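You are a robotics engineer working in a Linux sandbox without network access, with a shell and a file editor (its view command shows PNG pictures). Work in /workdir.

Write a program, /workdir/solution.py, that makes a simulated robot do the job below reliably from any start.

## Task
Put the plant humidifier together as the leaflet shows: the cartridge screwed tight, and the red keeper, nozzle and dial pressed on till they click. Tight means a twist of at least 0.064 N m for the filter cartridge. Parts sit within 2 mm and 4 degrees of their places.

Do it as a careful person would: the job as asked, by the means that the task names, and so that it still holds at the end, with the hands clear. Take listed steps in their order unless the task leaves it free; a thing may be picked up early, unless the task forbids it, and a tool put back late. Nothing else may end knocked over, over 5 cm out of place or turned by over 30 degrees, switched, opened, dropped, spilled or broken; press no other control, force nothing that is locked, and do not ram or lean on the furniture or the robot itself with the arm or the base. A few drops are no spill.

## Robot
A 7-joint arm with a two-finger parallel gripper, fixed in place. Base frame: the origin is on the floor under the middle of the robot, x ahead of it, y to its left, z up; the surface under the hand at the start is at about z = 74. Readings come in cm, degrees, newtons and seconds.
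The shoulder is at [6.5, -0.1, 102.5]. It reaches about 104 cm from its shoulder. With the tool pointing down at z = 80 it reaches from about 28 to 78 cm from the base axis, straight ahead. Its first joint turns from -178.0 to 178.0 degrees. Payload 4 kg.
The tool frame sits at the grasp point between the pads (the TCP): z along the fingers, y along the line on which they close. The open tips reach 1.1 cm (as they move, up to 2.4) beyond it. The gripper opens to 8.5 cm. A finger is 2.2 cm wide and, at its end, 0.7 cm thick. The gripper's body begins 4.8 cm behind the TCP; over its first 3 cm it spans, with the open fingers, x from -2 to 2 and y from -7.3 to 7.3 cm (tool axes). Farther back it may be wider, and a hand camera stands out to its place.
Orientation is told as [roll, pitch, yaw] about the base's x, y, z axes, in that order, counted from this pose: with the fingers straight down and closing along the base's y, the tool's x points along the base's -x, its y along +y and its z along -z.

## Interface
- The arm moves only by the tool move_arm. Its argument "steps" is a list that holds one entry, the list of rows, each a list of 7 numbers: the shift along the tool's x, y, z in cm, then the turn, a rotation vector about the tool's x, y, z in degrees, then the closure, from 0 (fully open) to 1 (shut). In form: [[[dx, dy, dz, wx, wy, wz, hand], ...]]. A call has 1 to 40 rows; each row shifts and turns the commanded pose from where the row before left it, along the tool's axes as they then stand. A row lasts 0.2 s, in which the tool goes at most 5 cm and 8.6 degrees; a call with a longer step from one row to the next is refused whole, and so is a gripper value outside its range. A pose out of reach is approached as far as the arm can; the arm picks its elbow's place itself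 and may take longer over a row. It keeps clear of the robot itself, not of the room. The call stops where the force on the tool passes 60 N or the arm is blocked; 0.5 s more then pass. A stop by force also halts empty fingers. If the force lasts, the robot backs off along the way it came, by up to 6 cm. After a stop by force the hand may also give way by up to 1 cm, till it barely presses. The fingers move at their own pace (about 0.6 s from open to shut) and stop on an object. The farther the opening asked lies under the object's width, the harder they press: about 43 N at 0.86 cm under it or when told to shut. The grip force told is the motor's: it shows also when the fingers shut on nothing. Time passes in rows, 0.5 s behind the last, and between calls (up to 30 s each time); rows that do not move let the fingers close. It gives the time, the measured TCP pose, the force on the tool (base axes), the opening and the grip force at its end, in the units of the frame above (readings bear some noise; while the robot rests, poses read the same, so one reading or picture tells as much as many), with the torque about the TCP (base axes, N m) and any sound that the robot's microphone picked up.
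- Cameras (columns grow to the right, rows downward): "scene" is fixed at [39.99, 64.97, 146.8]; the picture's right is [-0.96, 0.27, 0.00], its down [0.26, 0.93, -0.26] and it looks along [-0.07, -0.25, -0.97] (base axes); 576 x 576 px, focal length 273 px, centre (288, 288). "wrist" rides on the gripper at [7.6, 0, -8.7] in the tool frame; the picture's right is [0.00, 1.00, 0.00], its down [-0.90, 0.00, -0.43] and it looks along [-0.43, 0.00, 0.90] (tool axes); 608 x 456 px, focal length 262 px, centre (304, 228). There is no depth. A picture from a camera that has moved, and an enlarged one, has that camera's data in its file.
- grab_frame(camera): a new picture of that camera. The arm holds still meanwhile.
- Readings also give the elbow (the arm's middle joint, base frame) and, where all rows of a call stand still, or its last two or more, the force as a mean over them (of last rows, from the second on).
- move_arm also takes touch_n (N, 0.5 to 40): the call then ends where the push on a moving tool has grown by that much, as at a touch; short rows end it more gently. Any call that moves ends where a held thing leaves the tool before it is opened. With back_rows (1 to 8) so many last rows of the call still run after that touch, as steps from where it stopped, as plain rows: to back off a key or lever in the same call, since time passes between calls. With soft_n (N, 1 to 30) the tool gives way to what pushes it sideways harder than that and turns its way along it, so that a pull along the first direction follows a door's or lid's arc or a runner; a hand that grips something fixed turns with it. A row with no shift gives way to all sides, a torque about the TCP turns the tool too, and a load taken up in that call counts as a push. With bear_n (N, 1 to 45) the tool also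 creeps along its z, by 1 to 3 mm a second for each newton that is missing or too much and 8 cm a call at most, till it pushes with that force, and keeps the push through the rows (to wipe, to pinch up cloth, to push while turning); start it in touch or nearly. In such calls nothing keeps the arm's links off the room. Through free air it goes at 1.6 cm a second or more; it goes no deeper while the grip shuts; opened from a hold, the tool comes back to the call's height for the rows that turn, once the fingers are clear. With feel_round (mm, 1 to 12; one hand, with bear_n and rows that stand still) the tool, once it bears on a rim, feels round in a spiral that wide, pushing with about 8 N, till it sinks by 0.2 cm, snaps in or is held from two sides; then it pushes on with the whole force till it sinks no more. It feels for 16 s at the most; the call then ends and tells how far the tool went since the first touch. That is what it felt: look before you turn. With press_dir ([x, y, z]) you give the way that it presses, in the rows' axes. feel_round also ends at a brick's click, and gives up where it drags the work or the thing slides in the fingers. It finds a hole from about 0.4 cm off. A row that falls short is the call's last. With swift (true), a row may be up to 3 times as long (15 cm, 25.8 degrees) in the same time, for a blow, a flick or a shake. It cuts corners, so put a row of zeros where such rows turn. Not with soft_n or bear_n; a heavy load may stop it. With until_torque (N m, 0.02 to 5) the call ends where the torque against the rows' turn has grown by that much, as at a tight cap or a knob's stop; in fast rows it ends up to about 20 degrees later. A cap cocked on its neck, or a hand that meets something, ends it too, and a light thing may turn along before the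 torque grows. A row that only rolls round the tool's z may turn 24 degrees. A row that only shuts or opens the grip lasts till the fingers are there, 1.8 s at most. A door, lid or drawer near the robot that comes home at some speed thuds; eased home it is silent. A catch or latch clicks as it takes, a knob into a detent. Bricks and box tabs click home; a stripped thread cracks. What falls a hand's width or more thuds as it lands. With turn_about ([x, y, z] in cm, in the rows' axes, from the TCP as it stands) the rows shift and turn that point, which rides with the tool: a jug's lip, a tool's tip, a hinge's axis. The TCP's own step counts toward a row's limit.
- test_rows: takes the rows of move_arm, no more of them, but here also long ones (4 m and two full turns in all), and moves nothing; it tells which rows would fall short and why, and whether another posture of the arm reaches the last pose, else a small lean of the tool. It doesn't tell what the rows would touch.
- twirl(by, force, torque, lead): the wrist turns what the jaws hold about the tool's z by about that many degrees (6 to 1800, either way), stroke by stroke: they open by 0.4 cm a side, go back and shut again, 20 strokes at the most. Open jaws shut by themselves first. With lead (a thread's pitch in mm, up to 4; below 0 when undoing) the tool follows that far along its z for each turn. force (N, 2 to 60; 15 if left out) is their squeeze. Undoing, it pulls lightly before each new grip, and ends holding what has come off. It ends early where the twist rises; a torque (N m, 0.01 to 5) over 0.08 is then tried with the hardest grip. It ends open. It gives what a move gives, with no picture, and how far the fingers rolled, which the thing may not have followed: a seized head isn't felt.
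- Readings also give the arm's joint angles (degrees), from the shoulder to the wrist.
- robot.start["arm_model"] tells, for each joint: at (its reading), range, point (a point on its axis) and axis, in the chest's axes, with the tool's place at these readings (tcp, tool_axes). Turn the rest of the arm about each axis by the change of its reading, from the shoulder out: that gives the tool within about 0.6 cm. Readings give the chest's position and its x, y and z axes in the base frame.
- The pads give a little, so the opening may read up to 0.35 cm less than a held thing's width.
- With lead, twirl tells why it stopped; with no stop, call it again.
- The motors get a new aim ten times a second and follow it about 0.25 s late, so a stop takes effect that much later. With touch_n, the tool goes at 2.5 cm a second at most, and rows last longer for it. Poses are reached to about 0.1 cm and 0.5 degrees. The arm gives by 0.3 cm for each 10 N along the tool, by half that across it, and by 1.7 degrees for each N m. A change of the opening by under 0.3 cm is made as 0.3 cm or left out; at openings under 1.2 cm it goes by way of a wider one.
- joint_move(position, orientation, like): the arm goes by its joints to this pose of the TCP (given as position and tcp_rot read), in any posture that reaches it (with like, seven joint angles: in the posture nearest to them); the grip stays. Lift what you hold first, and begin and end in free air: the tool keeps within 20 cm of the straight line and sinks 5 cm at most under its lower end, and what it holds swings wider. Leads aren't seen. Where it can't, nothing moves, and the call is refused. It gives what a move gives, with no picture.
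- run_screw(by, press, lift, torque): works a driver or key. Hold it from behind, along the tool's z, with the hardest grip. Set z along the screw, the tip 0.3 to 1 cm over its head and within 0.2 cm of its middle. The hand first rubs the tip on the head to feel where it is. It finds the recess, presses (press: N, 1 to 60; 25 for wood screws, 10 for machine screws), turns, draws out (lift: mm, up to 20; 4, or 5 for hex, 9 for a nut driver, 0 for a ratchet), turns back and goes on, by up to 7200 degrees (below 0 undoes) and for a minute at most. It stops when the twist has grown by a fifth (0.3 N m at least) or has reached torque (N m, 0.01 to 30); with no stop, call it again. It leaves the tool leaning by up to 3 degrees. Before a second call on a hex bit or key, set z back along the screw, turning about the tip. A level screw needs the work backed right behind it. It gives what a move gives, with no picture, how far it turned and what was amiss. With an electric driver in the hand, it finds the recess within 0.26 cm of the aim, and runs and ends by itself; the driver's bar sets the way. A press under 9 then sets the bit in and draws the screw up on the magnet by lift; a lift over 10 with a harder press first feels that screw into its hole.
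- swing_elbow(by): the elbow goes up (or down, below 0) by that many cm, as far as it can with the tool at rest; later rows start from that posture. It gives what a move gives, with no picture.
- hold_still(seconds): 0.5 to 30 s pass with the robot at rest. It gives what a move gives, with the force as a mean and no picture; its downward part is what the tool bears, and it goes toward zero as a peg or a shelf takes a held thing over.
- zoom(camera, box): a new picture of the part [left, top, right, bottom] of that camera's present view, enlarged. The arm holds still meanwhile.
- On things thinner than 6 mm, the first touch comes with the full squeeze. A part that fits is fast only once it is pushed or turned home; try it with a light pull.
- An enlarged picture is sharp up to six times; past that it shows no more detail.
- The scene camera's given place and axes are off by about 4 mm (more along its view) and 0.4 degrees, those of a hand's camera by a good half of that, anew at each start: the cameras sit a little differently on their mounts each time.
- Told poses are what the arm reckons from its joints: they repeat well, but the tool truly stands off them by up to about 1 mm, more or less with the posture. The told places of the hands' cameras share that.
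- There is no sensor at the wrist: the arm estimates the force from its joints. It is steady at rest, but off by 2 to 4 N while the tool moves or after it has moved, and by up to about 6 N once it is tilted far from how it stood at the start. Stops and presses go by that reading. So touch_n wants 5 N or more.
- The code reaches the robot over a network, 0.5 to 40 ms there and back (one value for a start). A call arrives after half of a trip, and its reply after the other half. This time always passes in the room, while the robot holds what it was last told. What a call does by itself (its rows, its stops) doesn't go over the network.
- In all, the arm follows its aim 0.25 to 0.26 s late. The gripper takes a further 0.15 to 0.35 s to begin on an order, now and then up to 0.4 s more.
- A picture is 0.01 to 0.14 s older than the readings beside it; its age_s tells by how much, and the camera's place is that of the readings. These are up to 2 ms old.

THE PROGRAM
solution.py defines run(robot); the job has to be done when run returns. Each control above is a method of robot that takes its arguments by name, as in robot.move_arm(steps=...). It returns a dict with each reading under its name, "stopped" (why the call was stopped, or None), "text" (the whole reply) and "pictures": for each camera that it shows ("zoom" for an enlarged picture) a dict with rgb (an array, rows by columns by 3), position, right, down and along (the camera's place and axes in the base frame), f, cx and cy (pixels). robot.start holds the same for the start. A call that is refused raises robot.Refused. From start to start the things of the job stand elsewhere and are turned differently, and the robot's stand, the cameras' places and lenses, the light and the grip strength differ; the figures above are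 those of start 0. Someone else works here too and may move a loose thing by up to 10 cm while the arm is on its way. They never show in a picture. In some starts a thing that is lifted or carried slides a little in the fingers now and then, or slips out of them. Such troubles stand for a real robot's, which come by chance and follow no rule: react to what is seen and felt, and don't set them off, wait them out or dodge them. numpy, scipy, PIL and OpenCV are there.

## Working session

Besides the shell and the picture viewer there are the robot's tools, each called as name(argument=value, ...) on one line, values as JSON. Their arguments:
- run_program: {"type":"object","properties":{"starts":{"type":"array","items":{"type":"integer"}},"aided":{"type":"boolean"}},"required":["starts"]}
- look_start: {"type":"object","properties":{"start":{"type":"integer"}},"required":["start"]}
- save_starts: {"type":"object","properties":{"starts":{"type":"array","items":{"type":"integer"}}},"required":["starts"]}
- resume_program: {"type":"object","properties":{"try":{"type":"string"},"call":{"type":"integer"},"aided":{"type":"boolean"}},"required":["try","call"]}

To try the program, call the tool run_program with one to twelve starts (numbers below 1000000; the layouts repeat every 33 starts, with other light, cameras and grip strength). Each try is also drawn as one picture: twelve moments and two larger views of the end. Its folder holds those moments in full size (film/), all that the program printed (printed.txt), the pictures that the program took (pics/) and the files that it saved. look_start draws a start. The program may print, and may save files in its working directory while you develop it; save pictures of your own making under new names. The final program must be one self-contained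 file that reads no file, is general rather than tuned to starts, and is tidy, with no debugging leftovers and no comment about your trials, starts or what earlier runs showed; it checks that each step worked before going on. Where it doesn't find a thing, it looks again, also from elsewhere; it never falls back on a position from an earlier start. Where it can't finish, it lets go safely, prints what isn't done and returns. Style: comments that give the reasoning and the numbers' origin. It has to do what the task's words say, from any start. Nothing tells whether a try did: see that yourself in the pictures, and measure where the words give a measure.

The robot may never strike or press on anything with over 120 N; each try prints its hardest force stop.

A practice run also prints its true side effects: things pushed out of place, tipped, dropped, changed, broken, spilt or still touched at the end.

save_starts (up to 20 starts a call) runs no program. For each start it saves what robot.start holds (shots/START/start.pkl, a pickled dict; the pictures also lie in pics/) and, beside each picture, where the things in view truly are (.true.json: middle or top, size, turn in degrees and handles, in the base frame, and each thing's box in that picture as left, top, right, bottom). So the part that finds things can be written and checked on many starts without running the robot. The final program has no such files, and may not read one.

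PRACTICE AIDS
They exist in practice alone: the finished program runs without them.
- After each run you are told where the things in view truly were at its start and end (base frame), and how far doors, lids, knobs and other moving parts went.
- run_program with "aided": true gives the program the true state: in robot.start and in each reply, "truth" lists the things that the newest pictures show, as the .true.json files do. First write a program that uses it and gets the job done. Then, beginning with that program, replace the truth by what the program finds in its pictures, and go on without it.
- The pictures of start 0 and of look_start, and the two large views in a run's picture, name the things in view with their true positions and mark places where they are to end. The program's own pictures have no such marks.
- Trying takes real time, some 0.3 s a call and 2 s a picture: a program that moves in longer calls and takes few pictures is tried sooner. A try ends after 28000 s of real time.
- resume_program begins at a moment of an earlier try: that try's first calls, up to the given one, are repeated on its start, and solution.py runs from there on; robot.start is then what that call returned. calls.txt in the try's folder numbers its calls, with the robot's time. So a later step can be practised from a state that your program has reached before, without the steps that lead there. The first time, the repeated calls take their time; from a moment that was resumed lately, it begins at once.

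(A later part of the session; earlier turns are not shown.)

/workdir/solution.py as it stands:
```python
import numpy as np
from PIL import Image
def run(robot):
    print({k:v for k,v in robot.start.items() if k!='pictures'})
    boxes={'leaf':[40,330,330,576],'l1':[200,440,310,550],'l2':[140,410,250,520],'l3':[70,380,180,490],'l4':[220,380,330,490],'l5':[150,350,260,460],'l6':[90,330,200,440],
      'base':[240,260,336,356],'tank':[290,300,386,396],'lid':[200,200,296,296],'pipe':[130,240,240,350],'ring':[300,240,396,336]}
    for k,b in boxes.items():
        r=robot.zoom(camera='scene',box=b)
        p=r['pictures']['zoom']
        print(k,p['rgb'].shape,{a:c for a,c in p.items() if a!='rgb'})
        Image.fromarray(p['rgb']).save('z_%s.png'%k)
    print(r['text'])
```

View /workdir/v/sc0.png

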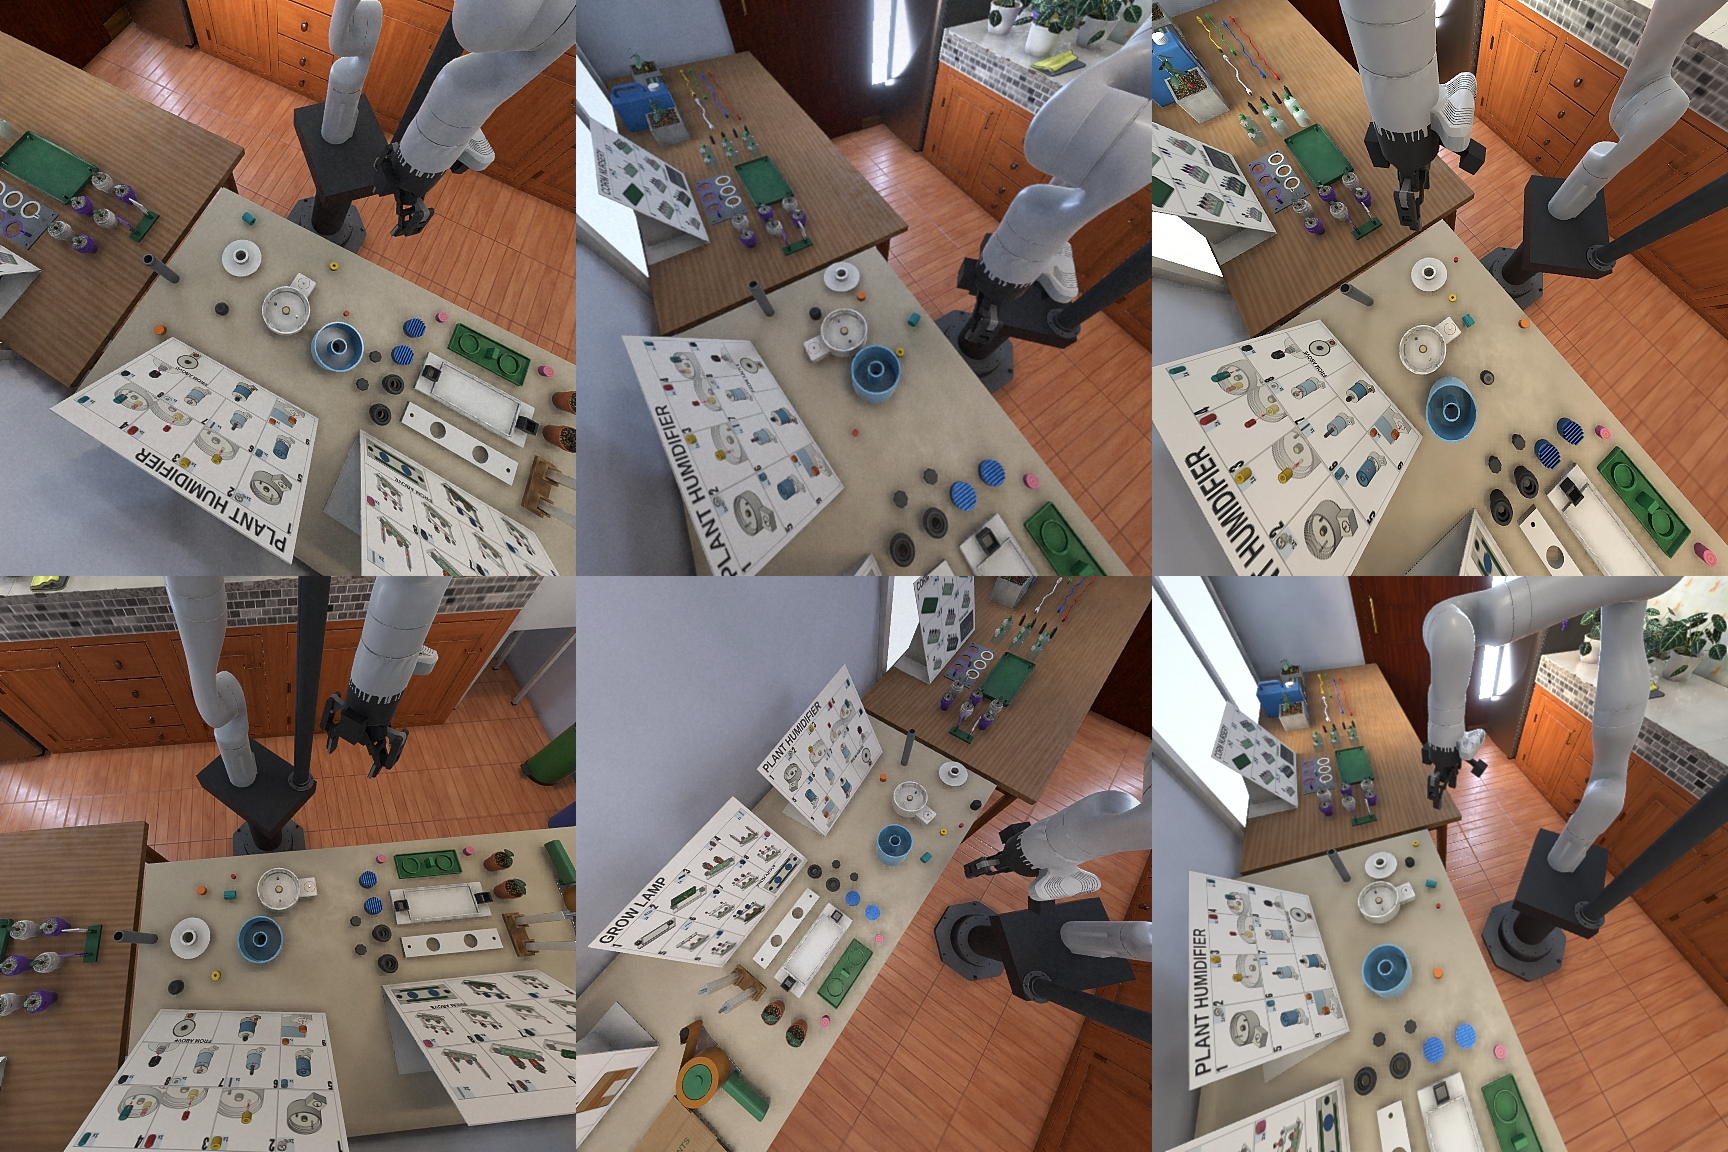

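View /workdir/v/sc12.png

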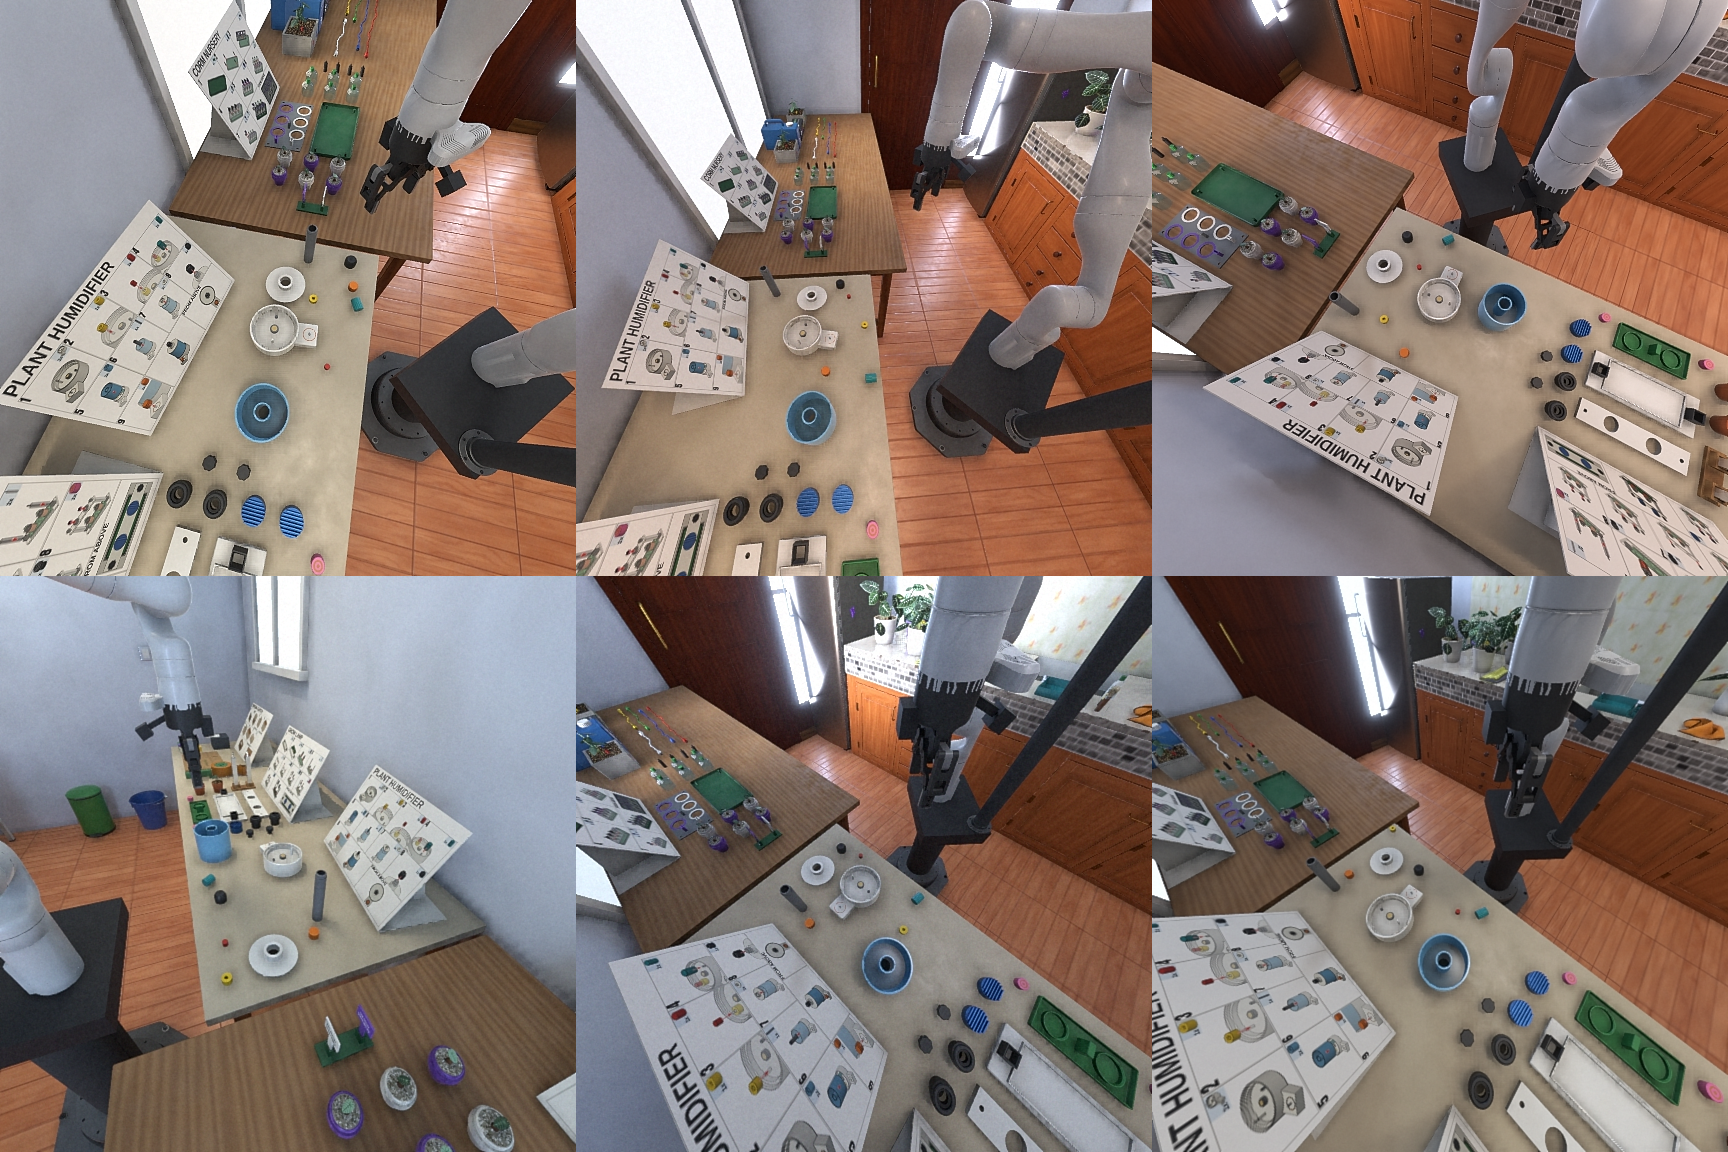

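```bash
cd /workdir && python3 -c "
import pickle,numpy as np
for s in [0,1,8,15]:
    st=pickle.load(open(f'shots/{s}/start.pkl','rb'))
    print(st['arm_model']); print({k:v for k,v in st['pictures']['wrist'].items() if k!='rgb'})
print(st.keys())
"; cat runs/001_start0/calls.txt; tail -c 1200 runs/001_start0/printed.txt; pip list 2>/dev/null
```

```text
{'at': [77.43, 20.34, -1.43, 88.24, 0.5, 71.3, 101.06], 'range': [[-175.0, 175.0], [-126.0, 126.0], [-175.0, 175.0], [2.0, 145.0], [-175.0, 175.0], [-117.0, 117.0], [-175.0, 175.0]], 'point': [[6.0, 0.0, -12.84], [6.52, -0.12, 0.0], [8.74, 6.88, 19.73], [9.71, 14.14, 39.46], [12.87, 33.66, 32.82], [14.78, 43.51, 29.45], [14.77, 43.55, 12.7]], 'axis': [[0.0, 0.0, 1.0], [-0.976, 0.2177, 0.0], [-0.0757, -0.3393, -0.9376], [-0.9808, 0.1949, 0.0087], [-0.182, -0.9302, 0.3186], [-0.9814, 0.1921, 0.0004], [0.0, -0.0021, 1.0]], 'slides': [False, False, False, False, False, False, False], 'tcp': [14.77, 43.58, -1.5], 'tool_axes': [[-1.0, 0.0003, 0.0], [0.0002, 1.0, 0.0021], [0.0, 0.0021, -1.0]]}
{'position': array([  7.24,  43.63, 109.84]), 'right': array([-4.0e-04,  1.0e+00,  2.7e-03]), 'down': array([ 9.031e-01, -7.000e-04,  4.295e-01]), 'along': array([ 0.4295,  0.0026, -0.9031]), 'f': 261.7, 'cx': 304.0, 'cy': 228.0, 'age_s': 0.125}
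{'at': [60.28, 17.6, -0.38, 89.59, 0.09, 72.88, 119.3], 'range': [[-175.0, 175.0], [-126.0, 126.0], [-175.0, 175.0], [2.0, 145.0], [-175.0, 175.0], [-117.0, 117.0], [-175.0, 175.0]], 'point': [[6.0, 0.0, -12.84], [6.47, -0.27, 0.0], [10.17, 4.94, 20.05], [12.77, 10.78, 40.11], [21.97, 28.45, 33.95], [26.91, 37.29, 30.82], [26.87, 37.28, 14.07]], 'axis': [[0.0, 0.0, 1.0], [-0.8685, 0.4958, 0.0], [-0.1499, -0.2626, -0.9532], [-0.8716, 0.4903, 0.002], [-0.4678, -0.8329, 0.2955], [-0.8718, 0.4899, 0.0006], [0.0011, 0.0008, 1.0]], 'slides': [False, False, False, False, False, False, False], 'tcp': [26.86, 37.27, -0.13], 'tool_axes': [[-1.0, 0.0006, 0.0011], [0.0006, 1.0, -0.0008], [-0.0011, -0.0008, -1.0]]}
{'position': array([ 19.22,  37.32, 111.21]), 'right': array([ 7.0e-04,  1.0e+00, -1.7e-03]), 'down': array([9.028e-01, 1.000e-04, 4.301e-01]), 'along': array([ 0.4301, -0.0019, -0.9028]), 'f': 261.7, 'cx': 304.0, 'cy': 228.0, 'age_s': 0.02}
{'at': [-44.62, 44.75, -96.39, 89.09, 44.64, 95.05, 130.57], 'range': [[-175.0, 175.0], [-126.0, 126.0], [-175.0, 175.0], [2.0, 145.0], [-175.0, 175.0], [-117.0, 117.0], [-175.0, 175.0]], 'point': [[6.0, 0.0, -12.84], [5.62, -0.38, 0.0], [15.72, -11.24, 14.94], [25.89, -21.38, 30.33], [39.06, -5.38, 32.64], [45.93, 2.63, 33.59], [45.93, 2.66, 16.84]], 'axis': [[0.0, 0.0, 1.0], [0.7024, 0.7118, 0.0], [-0.5012, 0.4945, -0.7101], [-0.5805, 0.4165, 0.6997], [-0.6496, -0.755, -0.0895], [-0.758, 0.6523, -0.0001], [-0.0011, -0.0011, 1.0]], 'slides': [False, False, False, False, False, False, False], 'tcp': [45.95, 2.68, 2.64], 'tool_axes': [[-1.0, 0.0025, -0.0011], [0.0025, 1.0, 0.0011], [0.0011, 0.0011, -1.0]]}
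{'position': array([ 38.38,   2.64, 113.94]), 'right': array([0.003 , 1.    , 0.0015]), 'down': array([ 0.903 , -0.0033,  0.4295]), 'along': array([ 4.295e-01,  1.000e-04, -9.030e-01]), 'f': 261.7, 'cx': 304.0, 'cy': 228.0, 'age_s': 0.051}
{'at': [1.97, 16.48, -34.27, 86.73, 9.32, 79.77, 143.09], 'range': [[-175.0, 175.0], [-126.0, 126.0], [-175.0, 175.0], [2.0, 145.0], [-175.0, 175.0], [-117.0, 117.0], [-175.0, 175.0]], 'point': [[6.0, 0.0, -12.84], [6.02, -0.54, 0.0], [12.01, -0.97, 20.17], [17.61, -0.25, 40.45], [33.66, 12.55, 36.81], [42.0, 18.81, 34.91], [41.96, 18.81, 18.16]], 'axis': [[0.0, 0.0, 1.0], [-0.0343, 0.9994, 0.0], [-0.2836, -0.0097, -0.9589], [-0.5679, 0.8074, 0.1598], [-0.7876, -0.5895, 0.1794], [-0.5991, 0.8006, 0.0005], [0.0017, 0.0007, 1.0]], 'slides': [False, False, False, False, False, False, False], 'tcp': [41.93, 18.8, 3.96], 'tool_axes': [[-1.0, 0.0017, 0.0017], [0.0017, 1.0, -0.0007], [-0.0017, -0.0007, -1.0]]}
{'position': array([ 34.33,  18.88, 115.3 ]), 'right': array([ 1.2e-03,  1.0e+00, -5.0e-04]), 'down': array([ 9.036e-01, -8.000e-04,  4.284e-01]), 'along': array([ 0.4284, -0.001 , -0.9036]), 'f': 261.7, 'cx': 304.0, 'cy': 228.0, 'age_s': 0.034}
dict_keys(['stopped', 'text', 't', 'position', 'tcp_rot', 'ft_force', 'moment', 'grip_width', 'grip_force', 'joint angles', 'elbow', 'chest position', 'chest axes', 'pictures', 'arm_model'])
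1 0.0 s zoom
2 0.2 s zoom
3 0.4 s zoom
4 0.6 s zoom
5 0.8 s zoom
6 1.0 s zoom
7 1.2 s zoom
8 1.4 s zoom
9 1.6 s zoom
10 1.8 s zoom
11 2.0 s zoom
12 2.3 s zoom
': array([ 0.2595,  0.9309, -0.2573]), 'along': array([-0.0691, -0.2478, -0.9663]), 'f': 1635.5, 'cx': 288.0, 'cy': 168.0, 'age_s': 0.136}
tank (576, 576, 3) {'position': array([ 39.99,  64.97, 146.8 ]), 'right': array([-0.9633,  0.2685,  0.    ]), 'down': array([ 0.2595,  0.9309, -0.2573]), 'along': array([-0.0691, -0.2478, -0.9663]), 'f': 1635.5, 'cx': -12.0, 'cy': -72.0, 'age_s': 0.112}
lid (576, 576, 3) {'position': array([ 39.99,  64.97, 146.8 ]), 'right': array([-0.9633,  0.2685,  0.    ]), 'down': array([ 0.2595,  0.9309, -0.2573]), 'along': array([-0.0691, -0.2478, -0.9663]), 'f': 1635.5, 'cx': 528.0, 'cy': 528.0, 'age_s': 0.109}
pipe (576, 576, 3) {'position': array([ 39.99,  64.97, 146.8 ]), 'right': array([-0.9633,  0.2685,  0.    ]), 'down': array([ 0.2595,  0.9309, -0.2573]), 'along': array([-0.0691, -0.2478, -0.9663]), 'f': 1427.3, 'cx': 827.3, 'cy': 251.3, 'age_s': 0.128}
ring (576, 576, 3) {'position': array([ 39.99,  64.97, 146.8 ]), 'right': array([-0.9633,  0.2685,  0.    ]), 'down': array([ 0.2595,  0.9309, -0.2573]), 'along': array([-0.0691, -0.2478, -0.9663]), 'f': 1635.5, 'cx': -72.0, 'cy': 288.0, 'age_s': 0.134}
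6.00 times; it has an f, cx and cy of its own
```

```bash
mkdir -p /workdir/dev && cd /workdir/dev && cat > lib0.py <<'EOF'
import numpy as np, pickle
from scipy.spatial.transform import Rotation as Rot
from PIL import Image
R0=np.diag([-1.,1.,-1.])
def rz(a): return Rot.from_euler('z',a,degrees=True).as_matrix()
def ry(a): return Rot.from_euler('y',a,degrees=True).as_matrix()
def rx(a): return Rot.from_euler('x',a,degrees=True).as_matrix()
def tool(yaw,tilt=0): return rz(yaw)@R0@ry(tilt)
def pose(r): return np.array(r['position'],float),Rot.from_euler('xyz',r['tcp_rot'],degrees=True).as_matrix()@R0
CAM=np.array([7.6,0,-8.7]); ALONG=np.array([-.43,0,.903])
def project(c,P):
    d=np.asarray(P,float)-c['position']; z=d@c['along']
    return np.stack([c['cx']+c['f']*(d@c['right'])/z,c['cy']+c['f']*(d@c['down'])/z],-1)
class A:
    def __init__(s,robot):
        s.r=robot; s.last=robot.start; s.hand=0; s.log=[]; s.full=robot.start['pictures'].get('wrist')
    def rows(s,p0,Ra,p1,Rb,step=4.5,turn=8,hand=None):
        w=Rot.from_matrix(Ra.T@Rb).as_rotvec(degrees=True)
        n=max(1,int(np.ceil(max(np.linalg.norm(p1-p0)/step,np.linalg.norm(w)/turn))))
        out=[];R=Ra
        for i in range(n):
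            out.append([*(R.T@(p1-p0)/n),*(w/n),s.hand if hand is None else hand]); R=R@Rot.from_rotvec(w/n,degrees=True).as_matrix()
        return [[float(x) for x in r] for r in out]
    def go(s,p,R=None,step=4.5,turn=8,show=True,**k):
        p0,Ra=pose(s.last); R=Ra if R is None else R
        rows=s.rows(p0,Ra,np.array(p,float),R,step,turn)
        for i in range(0,len(rows),40):
            s.last=s.r.move_arm(steps=[rows[i:i+40]],**k)
            if s.last['stopped']: break
        p1,R1=pose(s.last)
        if show: print('go',np.round(p,2),'err',np.round(p1-p,2),np.round(Rot.from_matrix(R1@R.T).as_rotvec(degrees=True),2),s.last['joint angles'],s.last['ft_force'],s.last['stopped'],list(s.last['pictures']))
        return s.last
    def grip(s,w):
        s.hand=float(np.clip(1-w/8.5,0,1)); s.last=s.r.move_arm(steps=[[[0,0,0,0,0,0,s.hand]]]); return s.last
    def cam(s):
        p,R=pose(s.last)
        return dict(position=p+R@CAM,right=R@np.array([0,1,0.]),down=R@np.array([-.903,0,-.43]),along=R@ALONG,f=261.7,cx=304,cy=228)
    def zoom(s,P,rad,name):
        c=s.cam(); u=project(c,P); h=max(38,c['f']*rad/((np.array(P)-c['position'])@c['along']))
        w=h*4/3
        u[0]=np.clip(u[0],w,608-w);u[1]=np.clip(u[1],h,456-h)
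        r=s.r.zoom(camera='wrist',box=[int(u[0]-w),int(u[1]-h),int(u[0]+w),int(u[1]+h)])
        s.keep(r,'zoom',name); return r
    def keep(s,r,cam,name):
        p=dict(r['pictures'][cam]); p['pose']=pose(s.last); Image.fromarray(p['rgb']).save(name+'.png'); pickle.dump(p,open(name+'.pkl','wb'))
    def lookat(s,P,yaw,tilt,dist):
        R=tool(yaw,tilt); return s.go(np.array(P)-R@(CAM+ALONG*dist),R)
EOF
cat > e1.py <<'EOF'
def run(robot):
    a=A(robot)
    T={t['name']:t for t in robot.start['truth']}
    b=T['humidifier base']; y=np.radians(b['yaw']); c=np.array(b['centre'])+2.4*np.array([-np.sin(y),np.cos(y),0])
    print(c)
    r=a.go([30,45,102],tool(-45)); print(r['text'])
    for yaw in [-45,-135]:
        a.go([32,45,102],tool(yaw))
        p,R=pose(a.last); sc=robot.start['pictures']['scene']; u=project(sc,p+[0,0,8])
        a.keep(robot.zoom(camera='scene',box=[int(u[0]-100),int(u[1]-100),int(u[0]+100),int(u[1]+100)]),'zoom','hand%d'%yaw)
    for i,(yaw,tilt,d) in enumerate([(-135,0,22),(-135,25,22),(-135,-25,24),(-45,0,22),(-45,-20,24),(135,0,22),(135,-20,24)]):
        if i==3: a.go([32,45,102],tool(-90))
        if i==5:
            a.go([32,45,102],tool(-90)); a.go([32,45,102],tool(180))
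        a.lookat(c,yaw,tilt,d); r=a.zoom(c,9,'base%d'%i)
        if i==0: print(r['text'])
        a.zoom(c,4.5,'basez%d'%i)
EOF
cat lib0.py e1.py > ../solution.py
```

```text
(no output)
```

run_program(starts=[0], aided=true)

```text
start 0: the program ran to its end; ended at 27 s after 29 calls; force stops 0; side effects: none; picture: runs/003_start0/film.png
truly, at the start (base frame, cm): humidifier base middle [35.5, 51.0, 77.0], turned -48.0 degrees; float ring middle [21.0, 43.7, 74.7], turned -84.0 degrees; humidifier tank middle [28.3, 64.7, 79.0], turned 41.0 degrees; mist pipe middle [64.3, 35.1, 81.5], turned 152.0 degrees; tank lid middle [45.0, 34.4, 75.4], turned 16.0 degrees; float keeper middle [21.9, 57.1, 74.7], turned 119.0 degrees; filter cartridge middle [40.3, 23.3, 75.3], turned 123.0 degrees; mist nozzle middle [53.3, 47.1, 75.3], turned -151.0 degrees; mist dial middle [69.9, 48.2, 74.9], turned -4.0 degrees; heat sink middle [6.4, 65.5, 75.5], turned 135.0 degrees; thumb knob middle [18.9, 69.5, 75.3], turned 135.0 degrees; heat sink middle [12.0, 71.1, 75.5], turned 135.0 degrees; light module middle [-1.8, 64.9, 74.9], turned 135.0 degrees; lamp shade middle [17.3, 76.7, 76.2], turned 135.0 degrees; thumb knob middle [24.2, 74.8, 75.3], turned 135.0 degrees
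truly, at the end (base frame, cm): humidifier base middle [35.5, 51.0, 77.0], turned -48.0 degrees; float ring middle [21.0, 43.7, 74.7], turned -84.0 degrees; humidifier tank middle [28.3, 64.7, 79.0], turned 41.0 degrees; mist pipe middle [64.3, 35.1, 81.5], turned 152.0 degrees; tank lid middle [45.0, 34.4, 75.4], turned 16.0 degrees; float keeper middle [21.9, 57.1, 74.7], turned 119.0 degrees; filter cartridge middle [40.3, 23.3, 75.3], turned 123.0 degrees; mist nozzle middle [53.3, 47.1, 75.3], turned -151.0 degrees; mist dial middle [69.9, 48.2, 74.9], turned -4.0 degrees; humidifier leaflet middle [58.5, 72.1, 87.3], turned -43.0 degrees; thumb knob middle [18.9, 69.5, 75.3], turned 135.0 degrees; thumb knob middle [24.2, 74.8, 75.3], turned 135.0 degrees; lamp shade middle [17.3, 76.7, 76.2], turned 135.0 degrees; heat sink middle [12.0, 71.1, 75.5], turned 135.0 degrees; lamp shade middle [22.6, 82.0, 76.2], turned 135.0 degrees; heat sink middle [6.4, 65.5, 75.5], turned 135.0 degrees
[37.28354758 52.60591346 77.        ]
go [ 30  45 102] err [ 0.05  0.02 -0.01] [-0.14  0.28 -0.3 ] [68.1, 28.9, 11.0, 73.1, -5.5, 78.8, 77.4] [-0.7, -0.8, -0.5] None []
t: 1.9
position: [30.05, 45.02, 101.99]
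tcp_rot: [-0.3, 0.1, -45.3]
ft_force: [-0.7, -0.8, -0.5]
moment: [0.22, -0.22, -0.07]
grip_width: 8.51
grip_force: 0.1
joint angles: [68.1, 28.9, 11.0, 73.1, -5.5, 78.8, 77.4]
elbow: [14.1, 18.79, 139.29]
joints allow a turn about the tool's z of: [290.0, -110.0]
chest position: [-0.02, 0.01, 102.48]
chest axes: [[1.0, 0.0, 0.0], [0.0, 1.0, 0.0], [0.0, 0.0, 1.0]]
go [ 32  45 102] err [-0.07  0.02  0.03] [ 0.21 -0.35  0.3 ] [66.3, 29.8, 10.9, 71.6, -5.3, 78.8, 79.5] [-1.7, -1.3, -1.1] None []
go [ 32  45 102] err [ 0.01 -0.03 -0.07] [-0.14 -0.    0.  ] [77.6, 31.8, 31.6, 71.7, -16.2, 80.9, -2.3] [-0.3, -1.1, 0.9] None []
go [38.6  53.92 88.17] err [ 0.01 -0.02  0.09] [-0.14 -0.    0.2 ] [70.2, 53.3, 28.3, 56.2, -23.0, 75.4, -1.0] [-1.1, -0.3, 0.1] None []
2.14 times; it has an f, cx and cy of its own
go [35.14 50.46 87.91] err [ 0. -0.  0.] [ 0.14 -0.14 -0.1 ] [92.0, 38.4, 43.0, 101.8, -41.0, 28.1, 16.7] [-0.3, 0.9, 0.4] None []
go [42.9  58.23 87.61] err [-2.11 -2.13  0.  ] [ 9.88 -9.64 -0.26] [57.6, 76.1, 25.3, 3.4, -27.6, 111.8, -12.0] [-0.8, 0.3, 0.1] None []
go [ 32  45 102] err [-0.03 -0.1   0.08] [-0.1 -0.2  0.5] [73.0, 30.6, 22.9, 71.6, -11.4, 80.0, 39.5] [0.3, -0.6, 0.9] None []
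go [35.97 53.92 88.17] err [ 0.05  0.04 -0.13] [-0.14  0.14 -0.4 ] [65.6, 50.0, 10.9, 59.9, -8.9, 70.9, 79.1] [-1.3, -0.7, 1.2] None []
go [32.34 57.55 88.26] err [ 0.02 -0.    0.04] [-0.   0.  -0.3] [79.2, 61.2, 18.7, 39.6, 1.9, 88.9, 65.9] [0.1, -1.5, -0.1] None []
go [ 32  45 102] err [ 0.   -0.04  0.04] [0.4 0.2 0.1] [73.4, 30.6, 24.1, 71.8, -12.6, 79.9, 40.0] [0.0, 1.1, -0.9] None []
go [ 32  45 102] err [-0.01  0.01 -0.04] [-0.1 -0.1  0.4] [84.6, 34.3, 45.6, 72.0, -23.8, 83.0, -41.1] [-0.6, -0.2, 0.0] None []
go [38.6  51.29 88.17] err [ 0.12 -0.05  0.04] [-0.07 -0.07 -0.4 ] [78.6, 54.7, 49.9, 63.8, -39.6, 77.5, -79.3] [-0.7, -0.2, 0.1] None []
go [42.23 47.66 88.26] err [ 0.   -0.    0.02] [-0.07 -0.21  0.17] [61.5, 51.4, 40.0, 69.3, -50.8, 78.8, -61.5] [-1.5, 0.3, -0.1] None []
```

```bash
cd /workdir && cat > dev/mont.py <<'EOF'
import sys
from PIL import Image
def mont(files,out,cols=3,scale=1):
    ims=[Image.open(f).convert('RGB') if isinstance(f,str) else Image.fromarray(f) for f in files]
    if scale!=1: ims=[m.resize((int(m.width*scale),int(m.height*scale)),Image.LANCZOS) for m in ims]
    w=max(m.width for m in ims);h=max(m.height for m in ims)
    W=Image.new('RGB',(w*cols,h*((len(ims)+cols-1)//cols)))
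    for i,m in enumerate(ims): W.paste(m,((i%cols)*w,(i//cols)*h))
    W.save(out)
if __name__=='__main__':
    mont(sys.argv[4:],sys.argv[1],int(sys.argv[2]),float(sys.argv[3]))
EOF
d=runs/003_start0; python3 dev/mont.py v/a.png 3 1 $d/hand-45.png $d/hand-135.png $d/base0.png $d/base1.png $d/base4.png $d/base6.png
```

```text
(no output)
```

View /workdir/v/a.png

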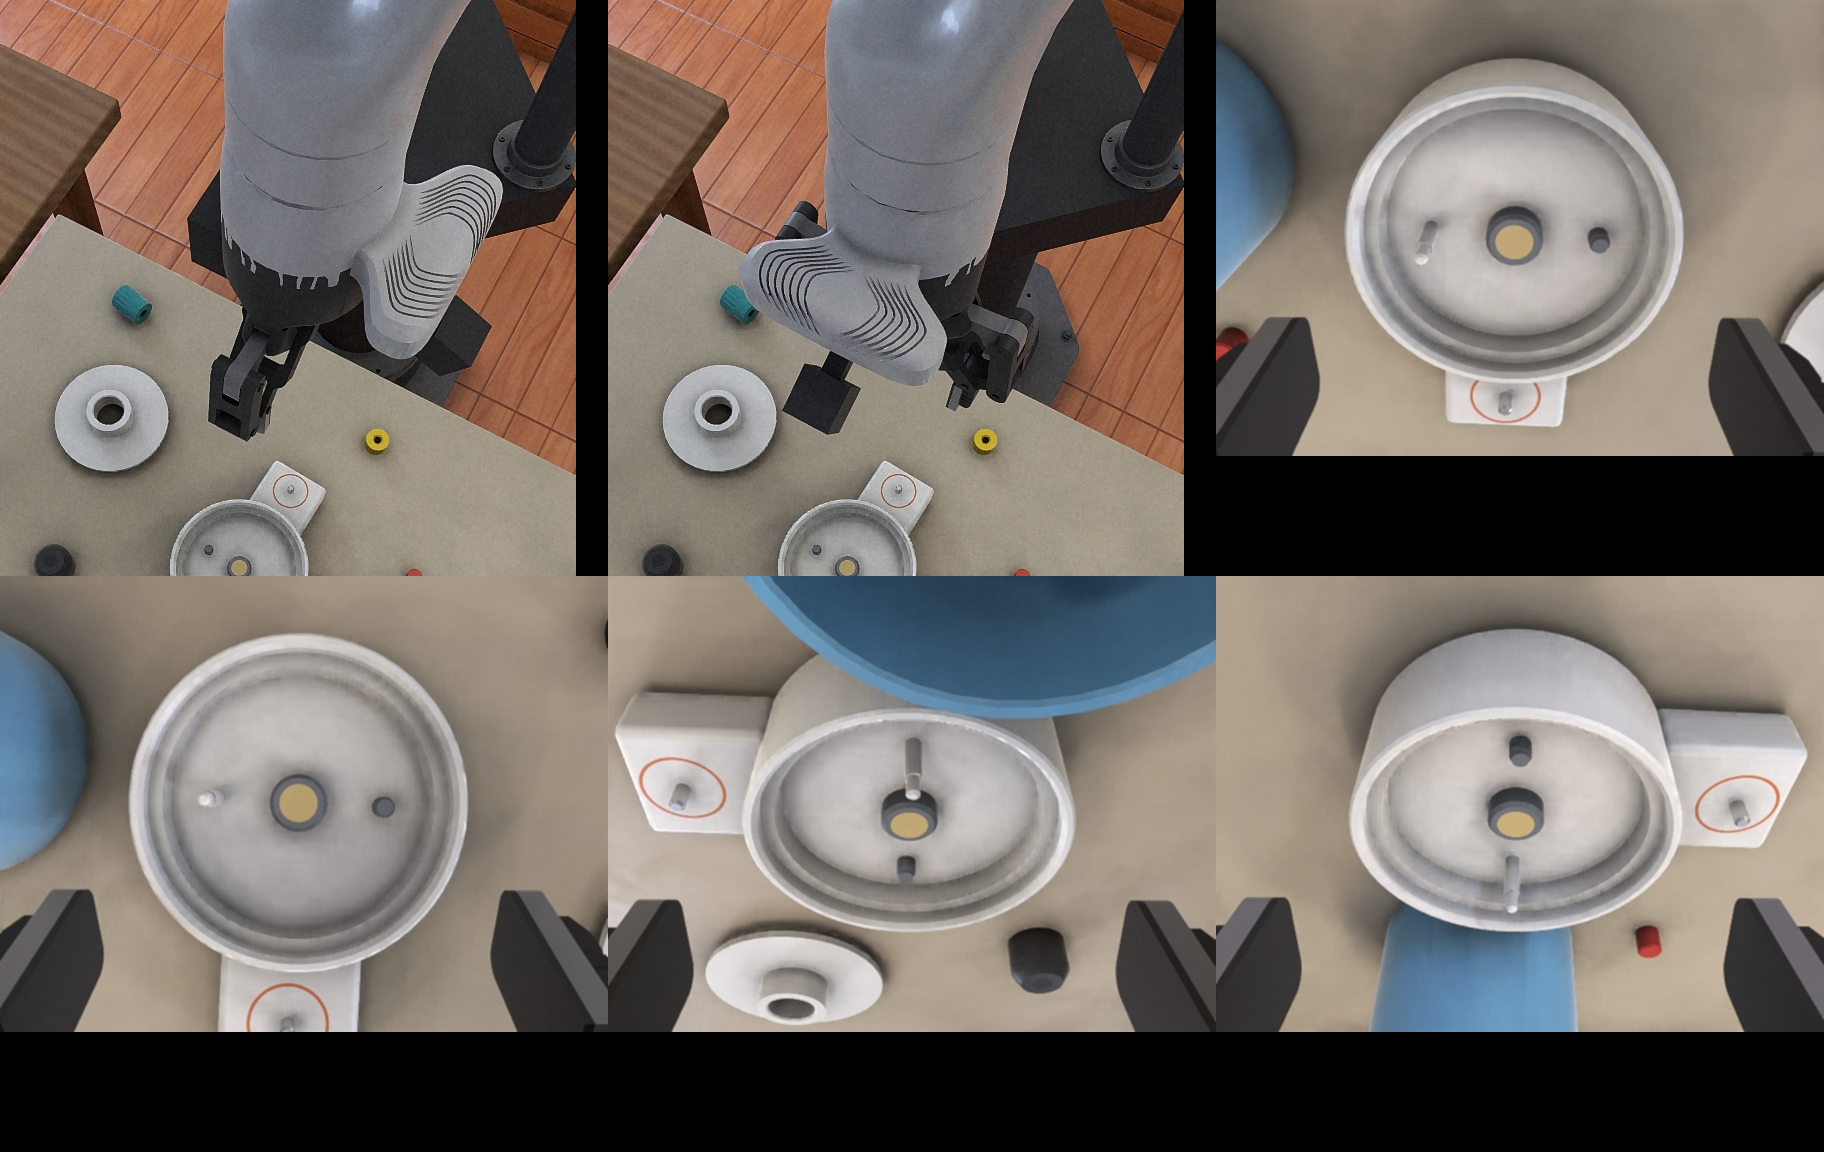

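```bash
cd /workdir && d=runs/003_start0; python3 dev/mont.py v/a.png 3 1 $d/basez0.png $d/basez1.png $d/basez3.png $d/basez4.png $d/basez5.png $d/basez6.png; python3 -c "
import pickle
from PIL import Image
W=Image.new('RGB',(1500,750))
st=pickle.load(open('shots/15/start.pkl','rb')); W.paste(Image.fromarray(st['pictures']['scene']['rgb'][70:230,110:270]).resize((750,750),Image.LANCZOS),(0,0))
st=pickle.load(open('shots/16/start.pkl','rb')); W.paste(Image.fromarray(st['pictures']['scene']['rgb'][60:240,300:480]).resize((750,750),Image.LANCZOS),(750,0))
W.save('v/b.png')
"
```

```text
(no output)
```

View /workdir/v/a.png

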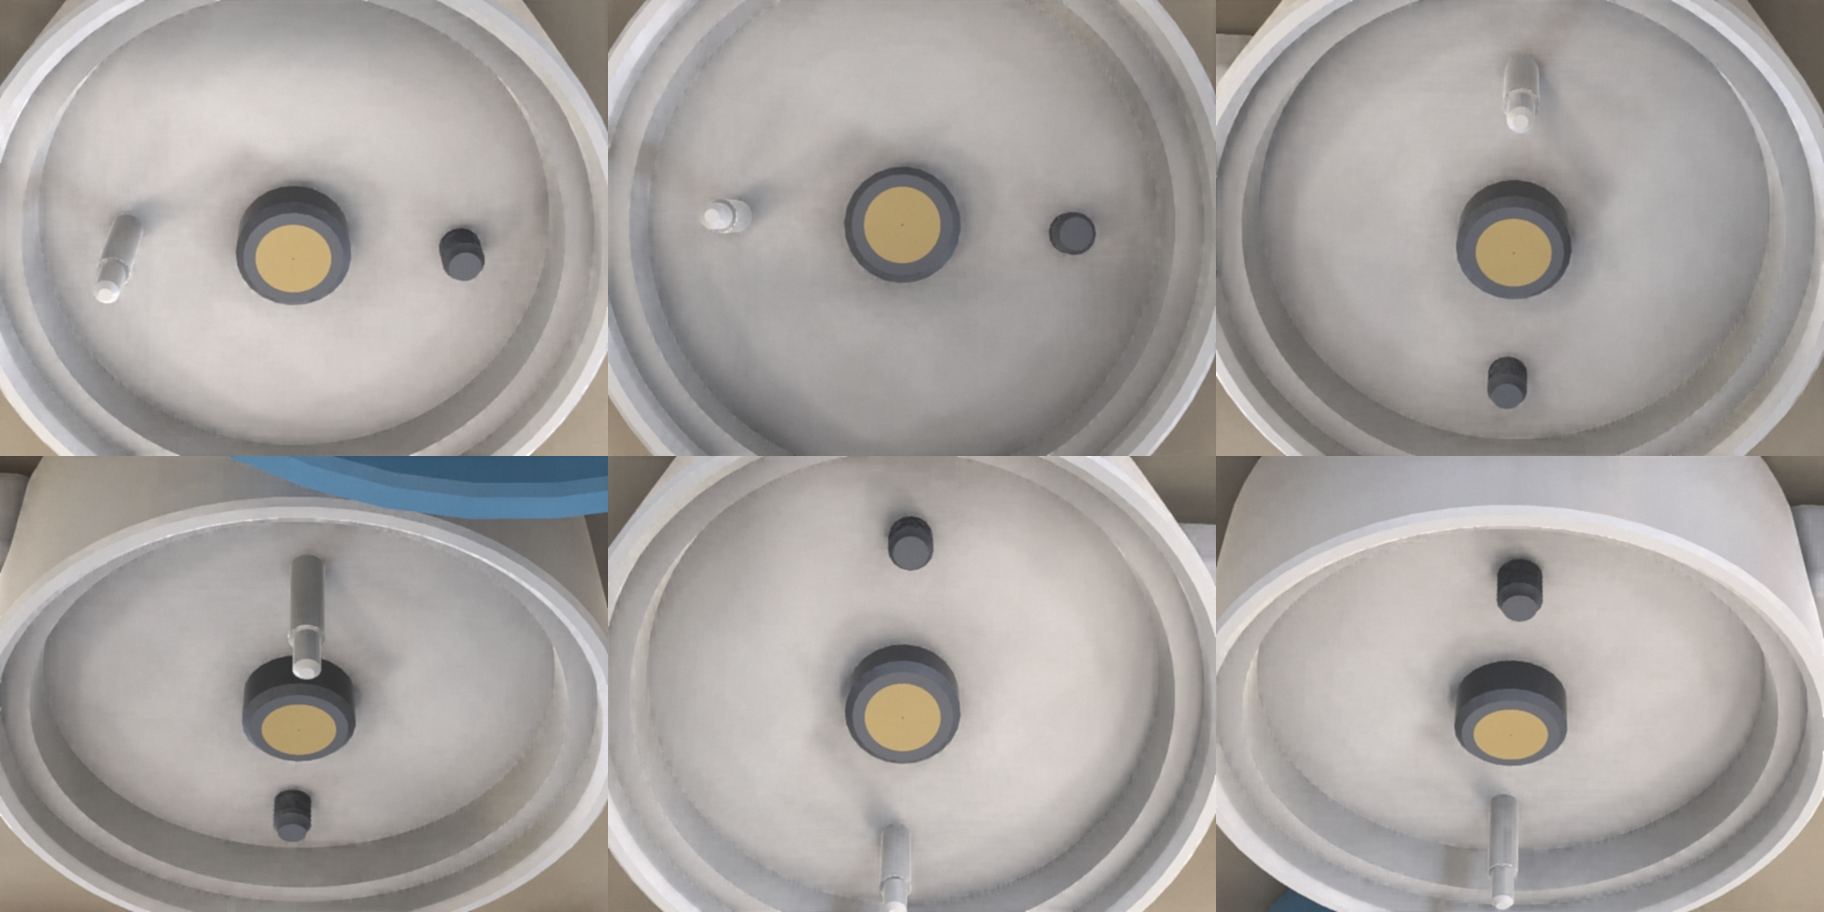

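View /workdir/v/b.png

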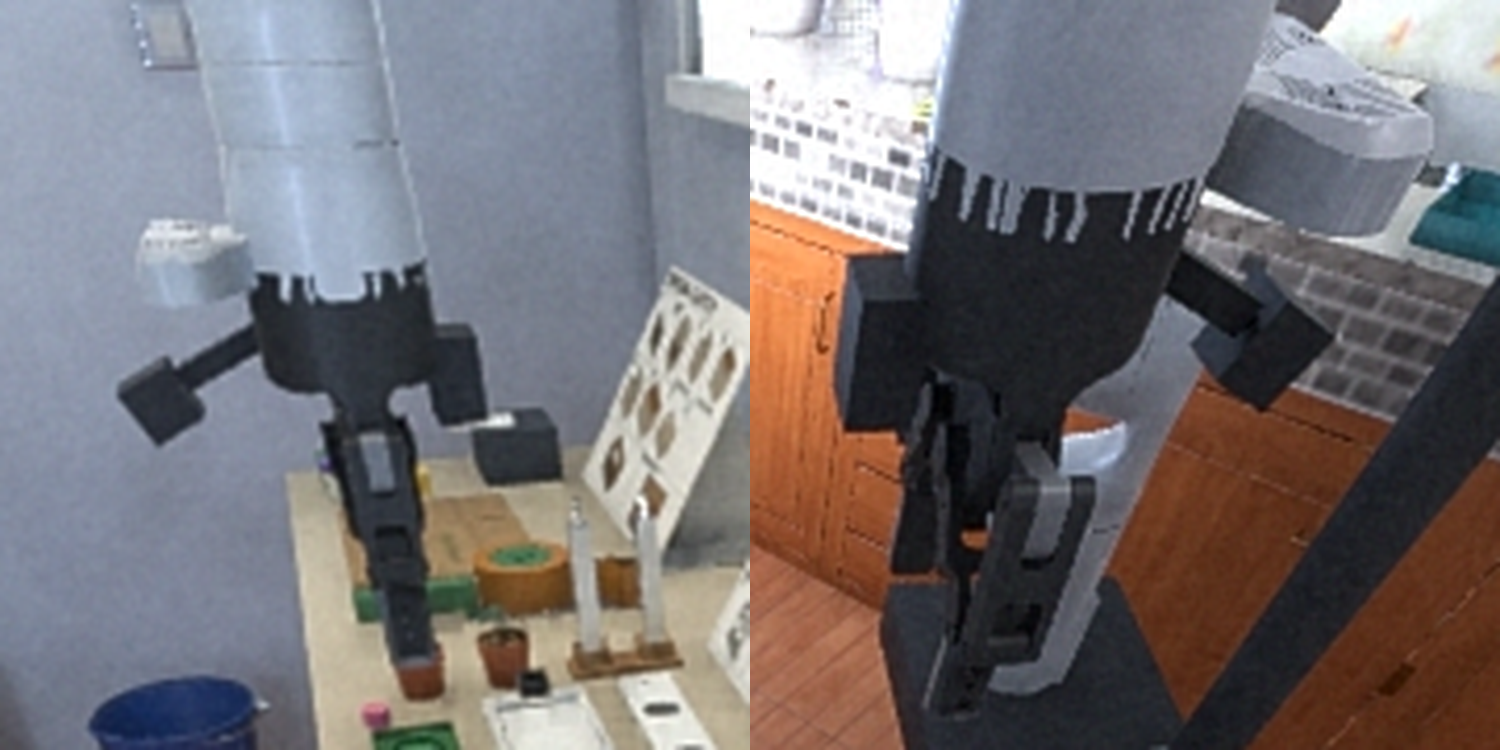

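```bash
cd /workdir/dev && cat > m1.py <<'EOF'
import pickle,numpy as np,cv2
from lib0 import *
from scipy.optimize import least_squares
from scipy import ndimage as ni
d='../runs/003_start0/'
V=[pickle.load(open(d+f'basez{i}.pkl','rb')) for i in range(7)]
def corr(c,q):
    B=np.stack([c['right'],c['down'],c['along']],1); u,s,vt=np.linalg.svd(B);B=u@vt
    B2=B@Rot.from_rotvec(q[3:6],degrees=True).as_matrix()
    return dict(c,position=c['position']+B@q[:3],right=B2[:,0],down=B2[:,1],along=B2[:,2])
def onplane(c,uv,z):
    uv=np.asarray(uv,float)
    r=c['along']+((uv[...,0:1]-c['cx'])*c['right']+(uv[...,1:2]-c['cy'])*c['down'])/c['f']
    return c['position']+r*(z-c['position'][2])/r[...,2:3]
E=[]
for v in V:
    im=v['rgb'].astype(float); y=(im[...,0]-im[...,2])
    m=y>45; l,n=ni.label(m); 
    best=min([k for k in range(1,n+1) if (l==k).sum()>1000],key=lambda k:np.hypot(*(np.array(ni.center_of_mass(l==k))-[228,304])))
    cy,cx=ni.center_of_mass(l==best)
    t=np.linspace(0,2*np.pi,90,endpoint=False); r=np.arange(5,70,.25)
    P=ni.map_coordinates(y,[cy+np.outer(np.sin(t),r),cx+np.outer(np.cos(t),r)],order=1)
    hi=np.median(P[:,:20]); th=(hi-10)/2
    k=np.argmax(P<th,1); rr=r[k]
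    E.append(np.stack([cx+rr*np.cos(t),cy+rr*np.sin(t)],1)+.5)
def res(x):
    out=[]
    for v,e in zip(V,E):
        P=onplane(corr(v,x[4:]),e,x[2]); out.append(np.hypot(*(P[:,:2]-x[:2]).T)-x[3])
    return np.concatenate(out+[x[4:7]*.02,x[7:]*.02])
s=least_squares(res,[37.3,52.6,77,.7,0,0,0,0,0,0]); print(s.x.round(3),np.std(s.fun))
for v,e in zip(V,E):
    for q in (np.zeros(6),s.x[4:]):
        P=onplane(corr(v,q),e,s.x[2]); c=least_squares(lambda c:np.hypot(*(P[:,:2]-c[:2]).T)-c[2],[37,52,.7]).x; print((c-[*s.x[:2],0]).round(3),end=' ')
    p,R=v['pose']; print((R.T@(v['position']-p)).round(2))
pickle.dump(s.x,open('cal0.pkl','wb'))
EOF
python3 m1.py
```

```text
[3.7214e+01 5.2790e+01 7.8445e+01 6.6200e-01 8.0000e-03 1.3800e-01
 1.5340e+00 1.3900e-01 3.6900e-01 5.2500e-01] 0.018396644051579744
[-0.037  0.156  0.712] [0.026 0.006 0.66 ] [ 7.7  -0.06 -8.81]
[-0.033  0.174  0.715] [0.003 0.    0.662] [ 7.71 -0.11 -8.76]
[-0.106  0.082  0.713] [ 0.008 -0.004  0.661] [ 7.58 -0.05 -8.88]
[-0.123 -0.074  0.714] [ 0.021 -0.02   0.661] [ 7.65  0.06 -8.92]
[-0.179 -0.078  0.707] [-0.039 -0.007  0.66 ] [ 7.6   0.02 -8.85]
[0.143 0.081 0.714] [0.013 0.013 0.662] [ 7.53 -0.05 -8.83]
[0.095 0.087 0.713] [-0.034 -0.002  0.665] [ 7.49 -0.   -8.81]
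```

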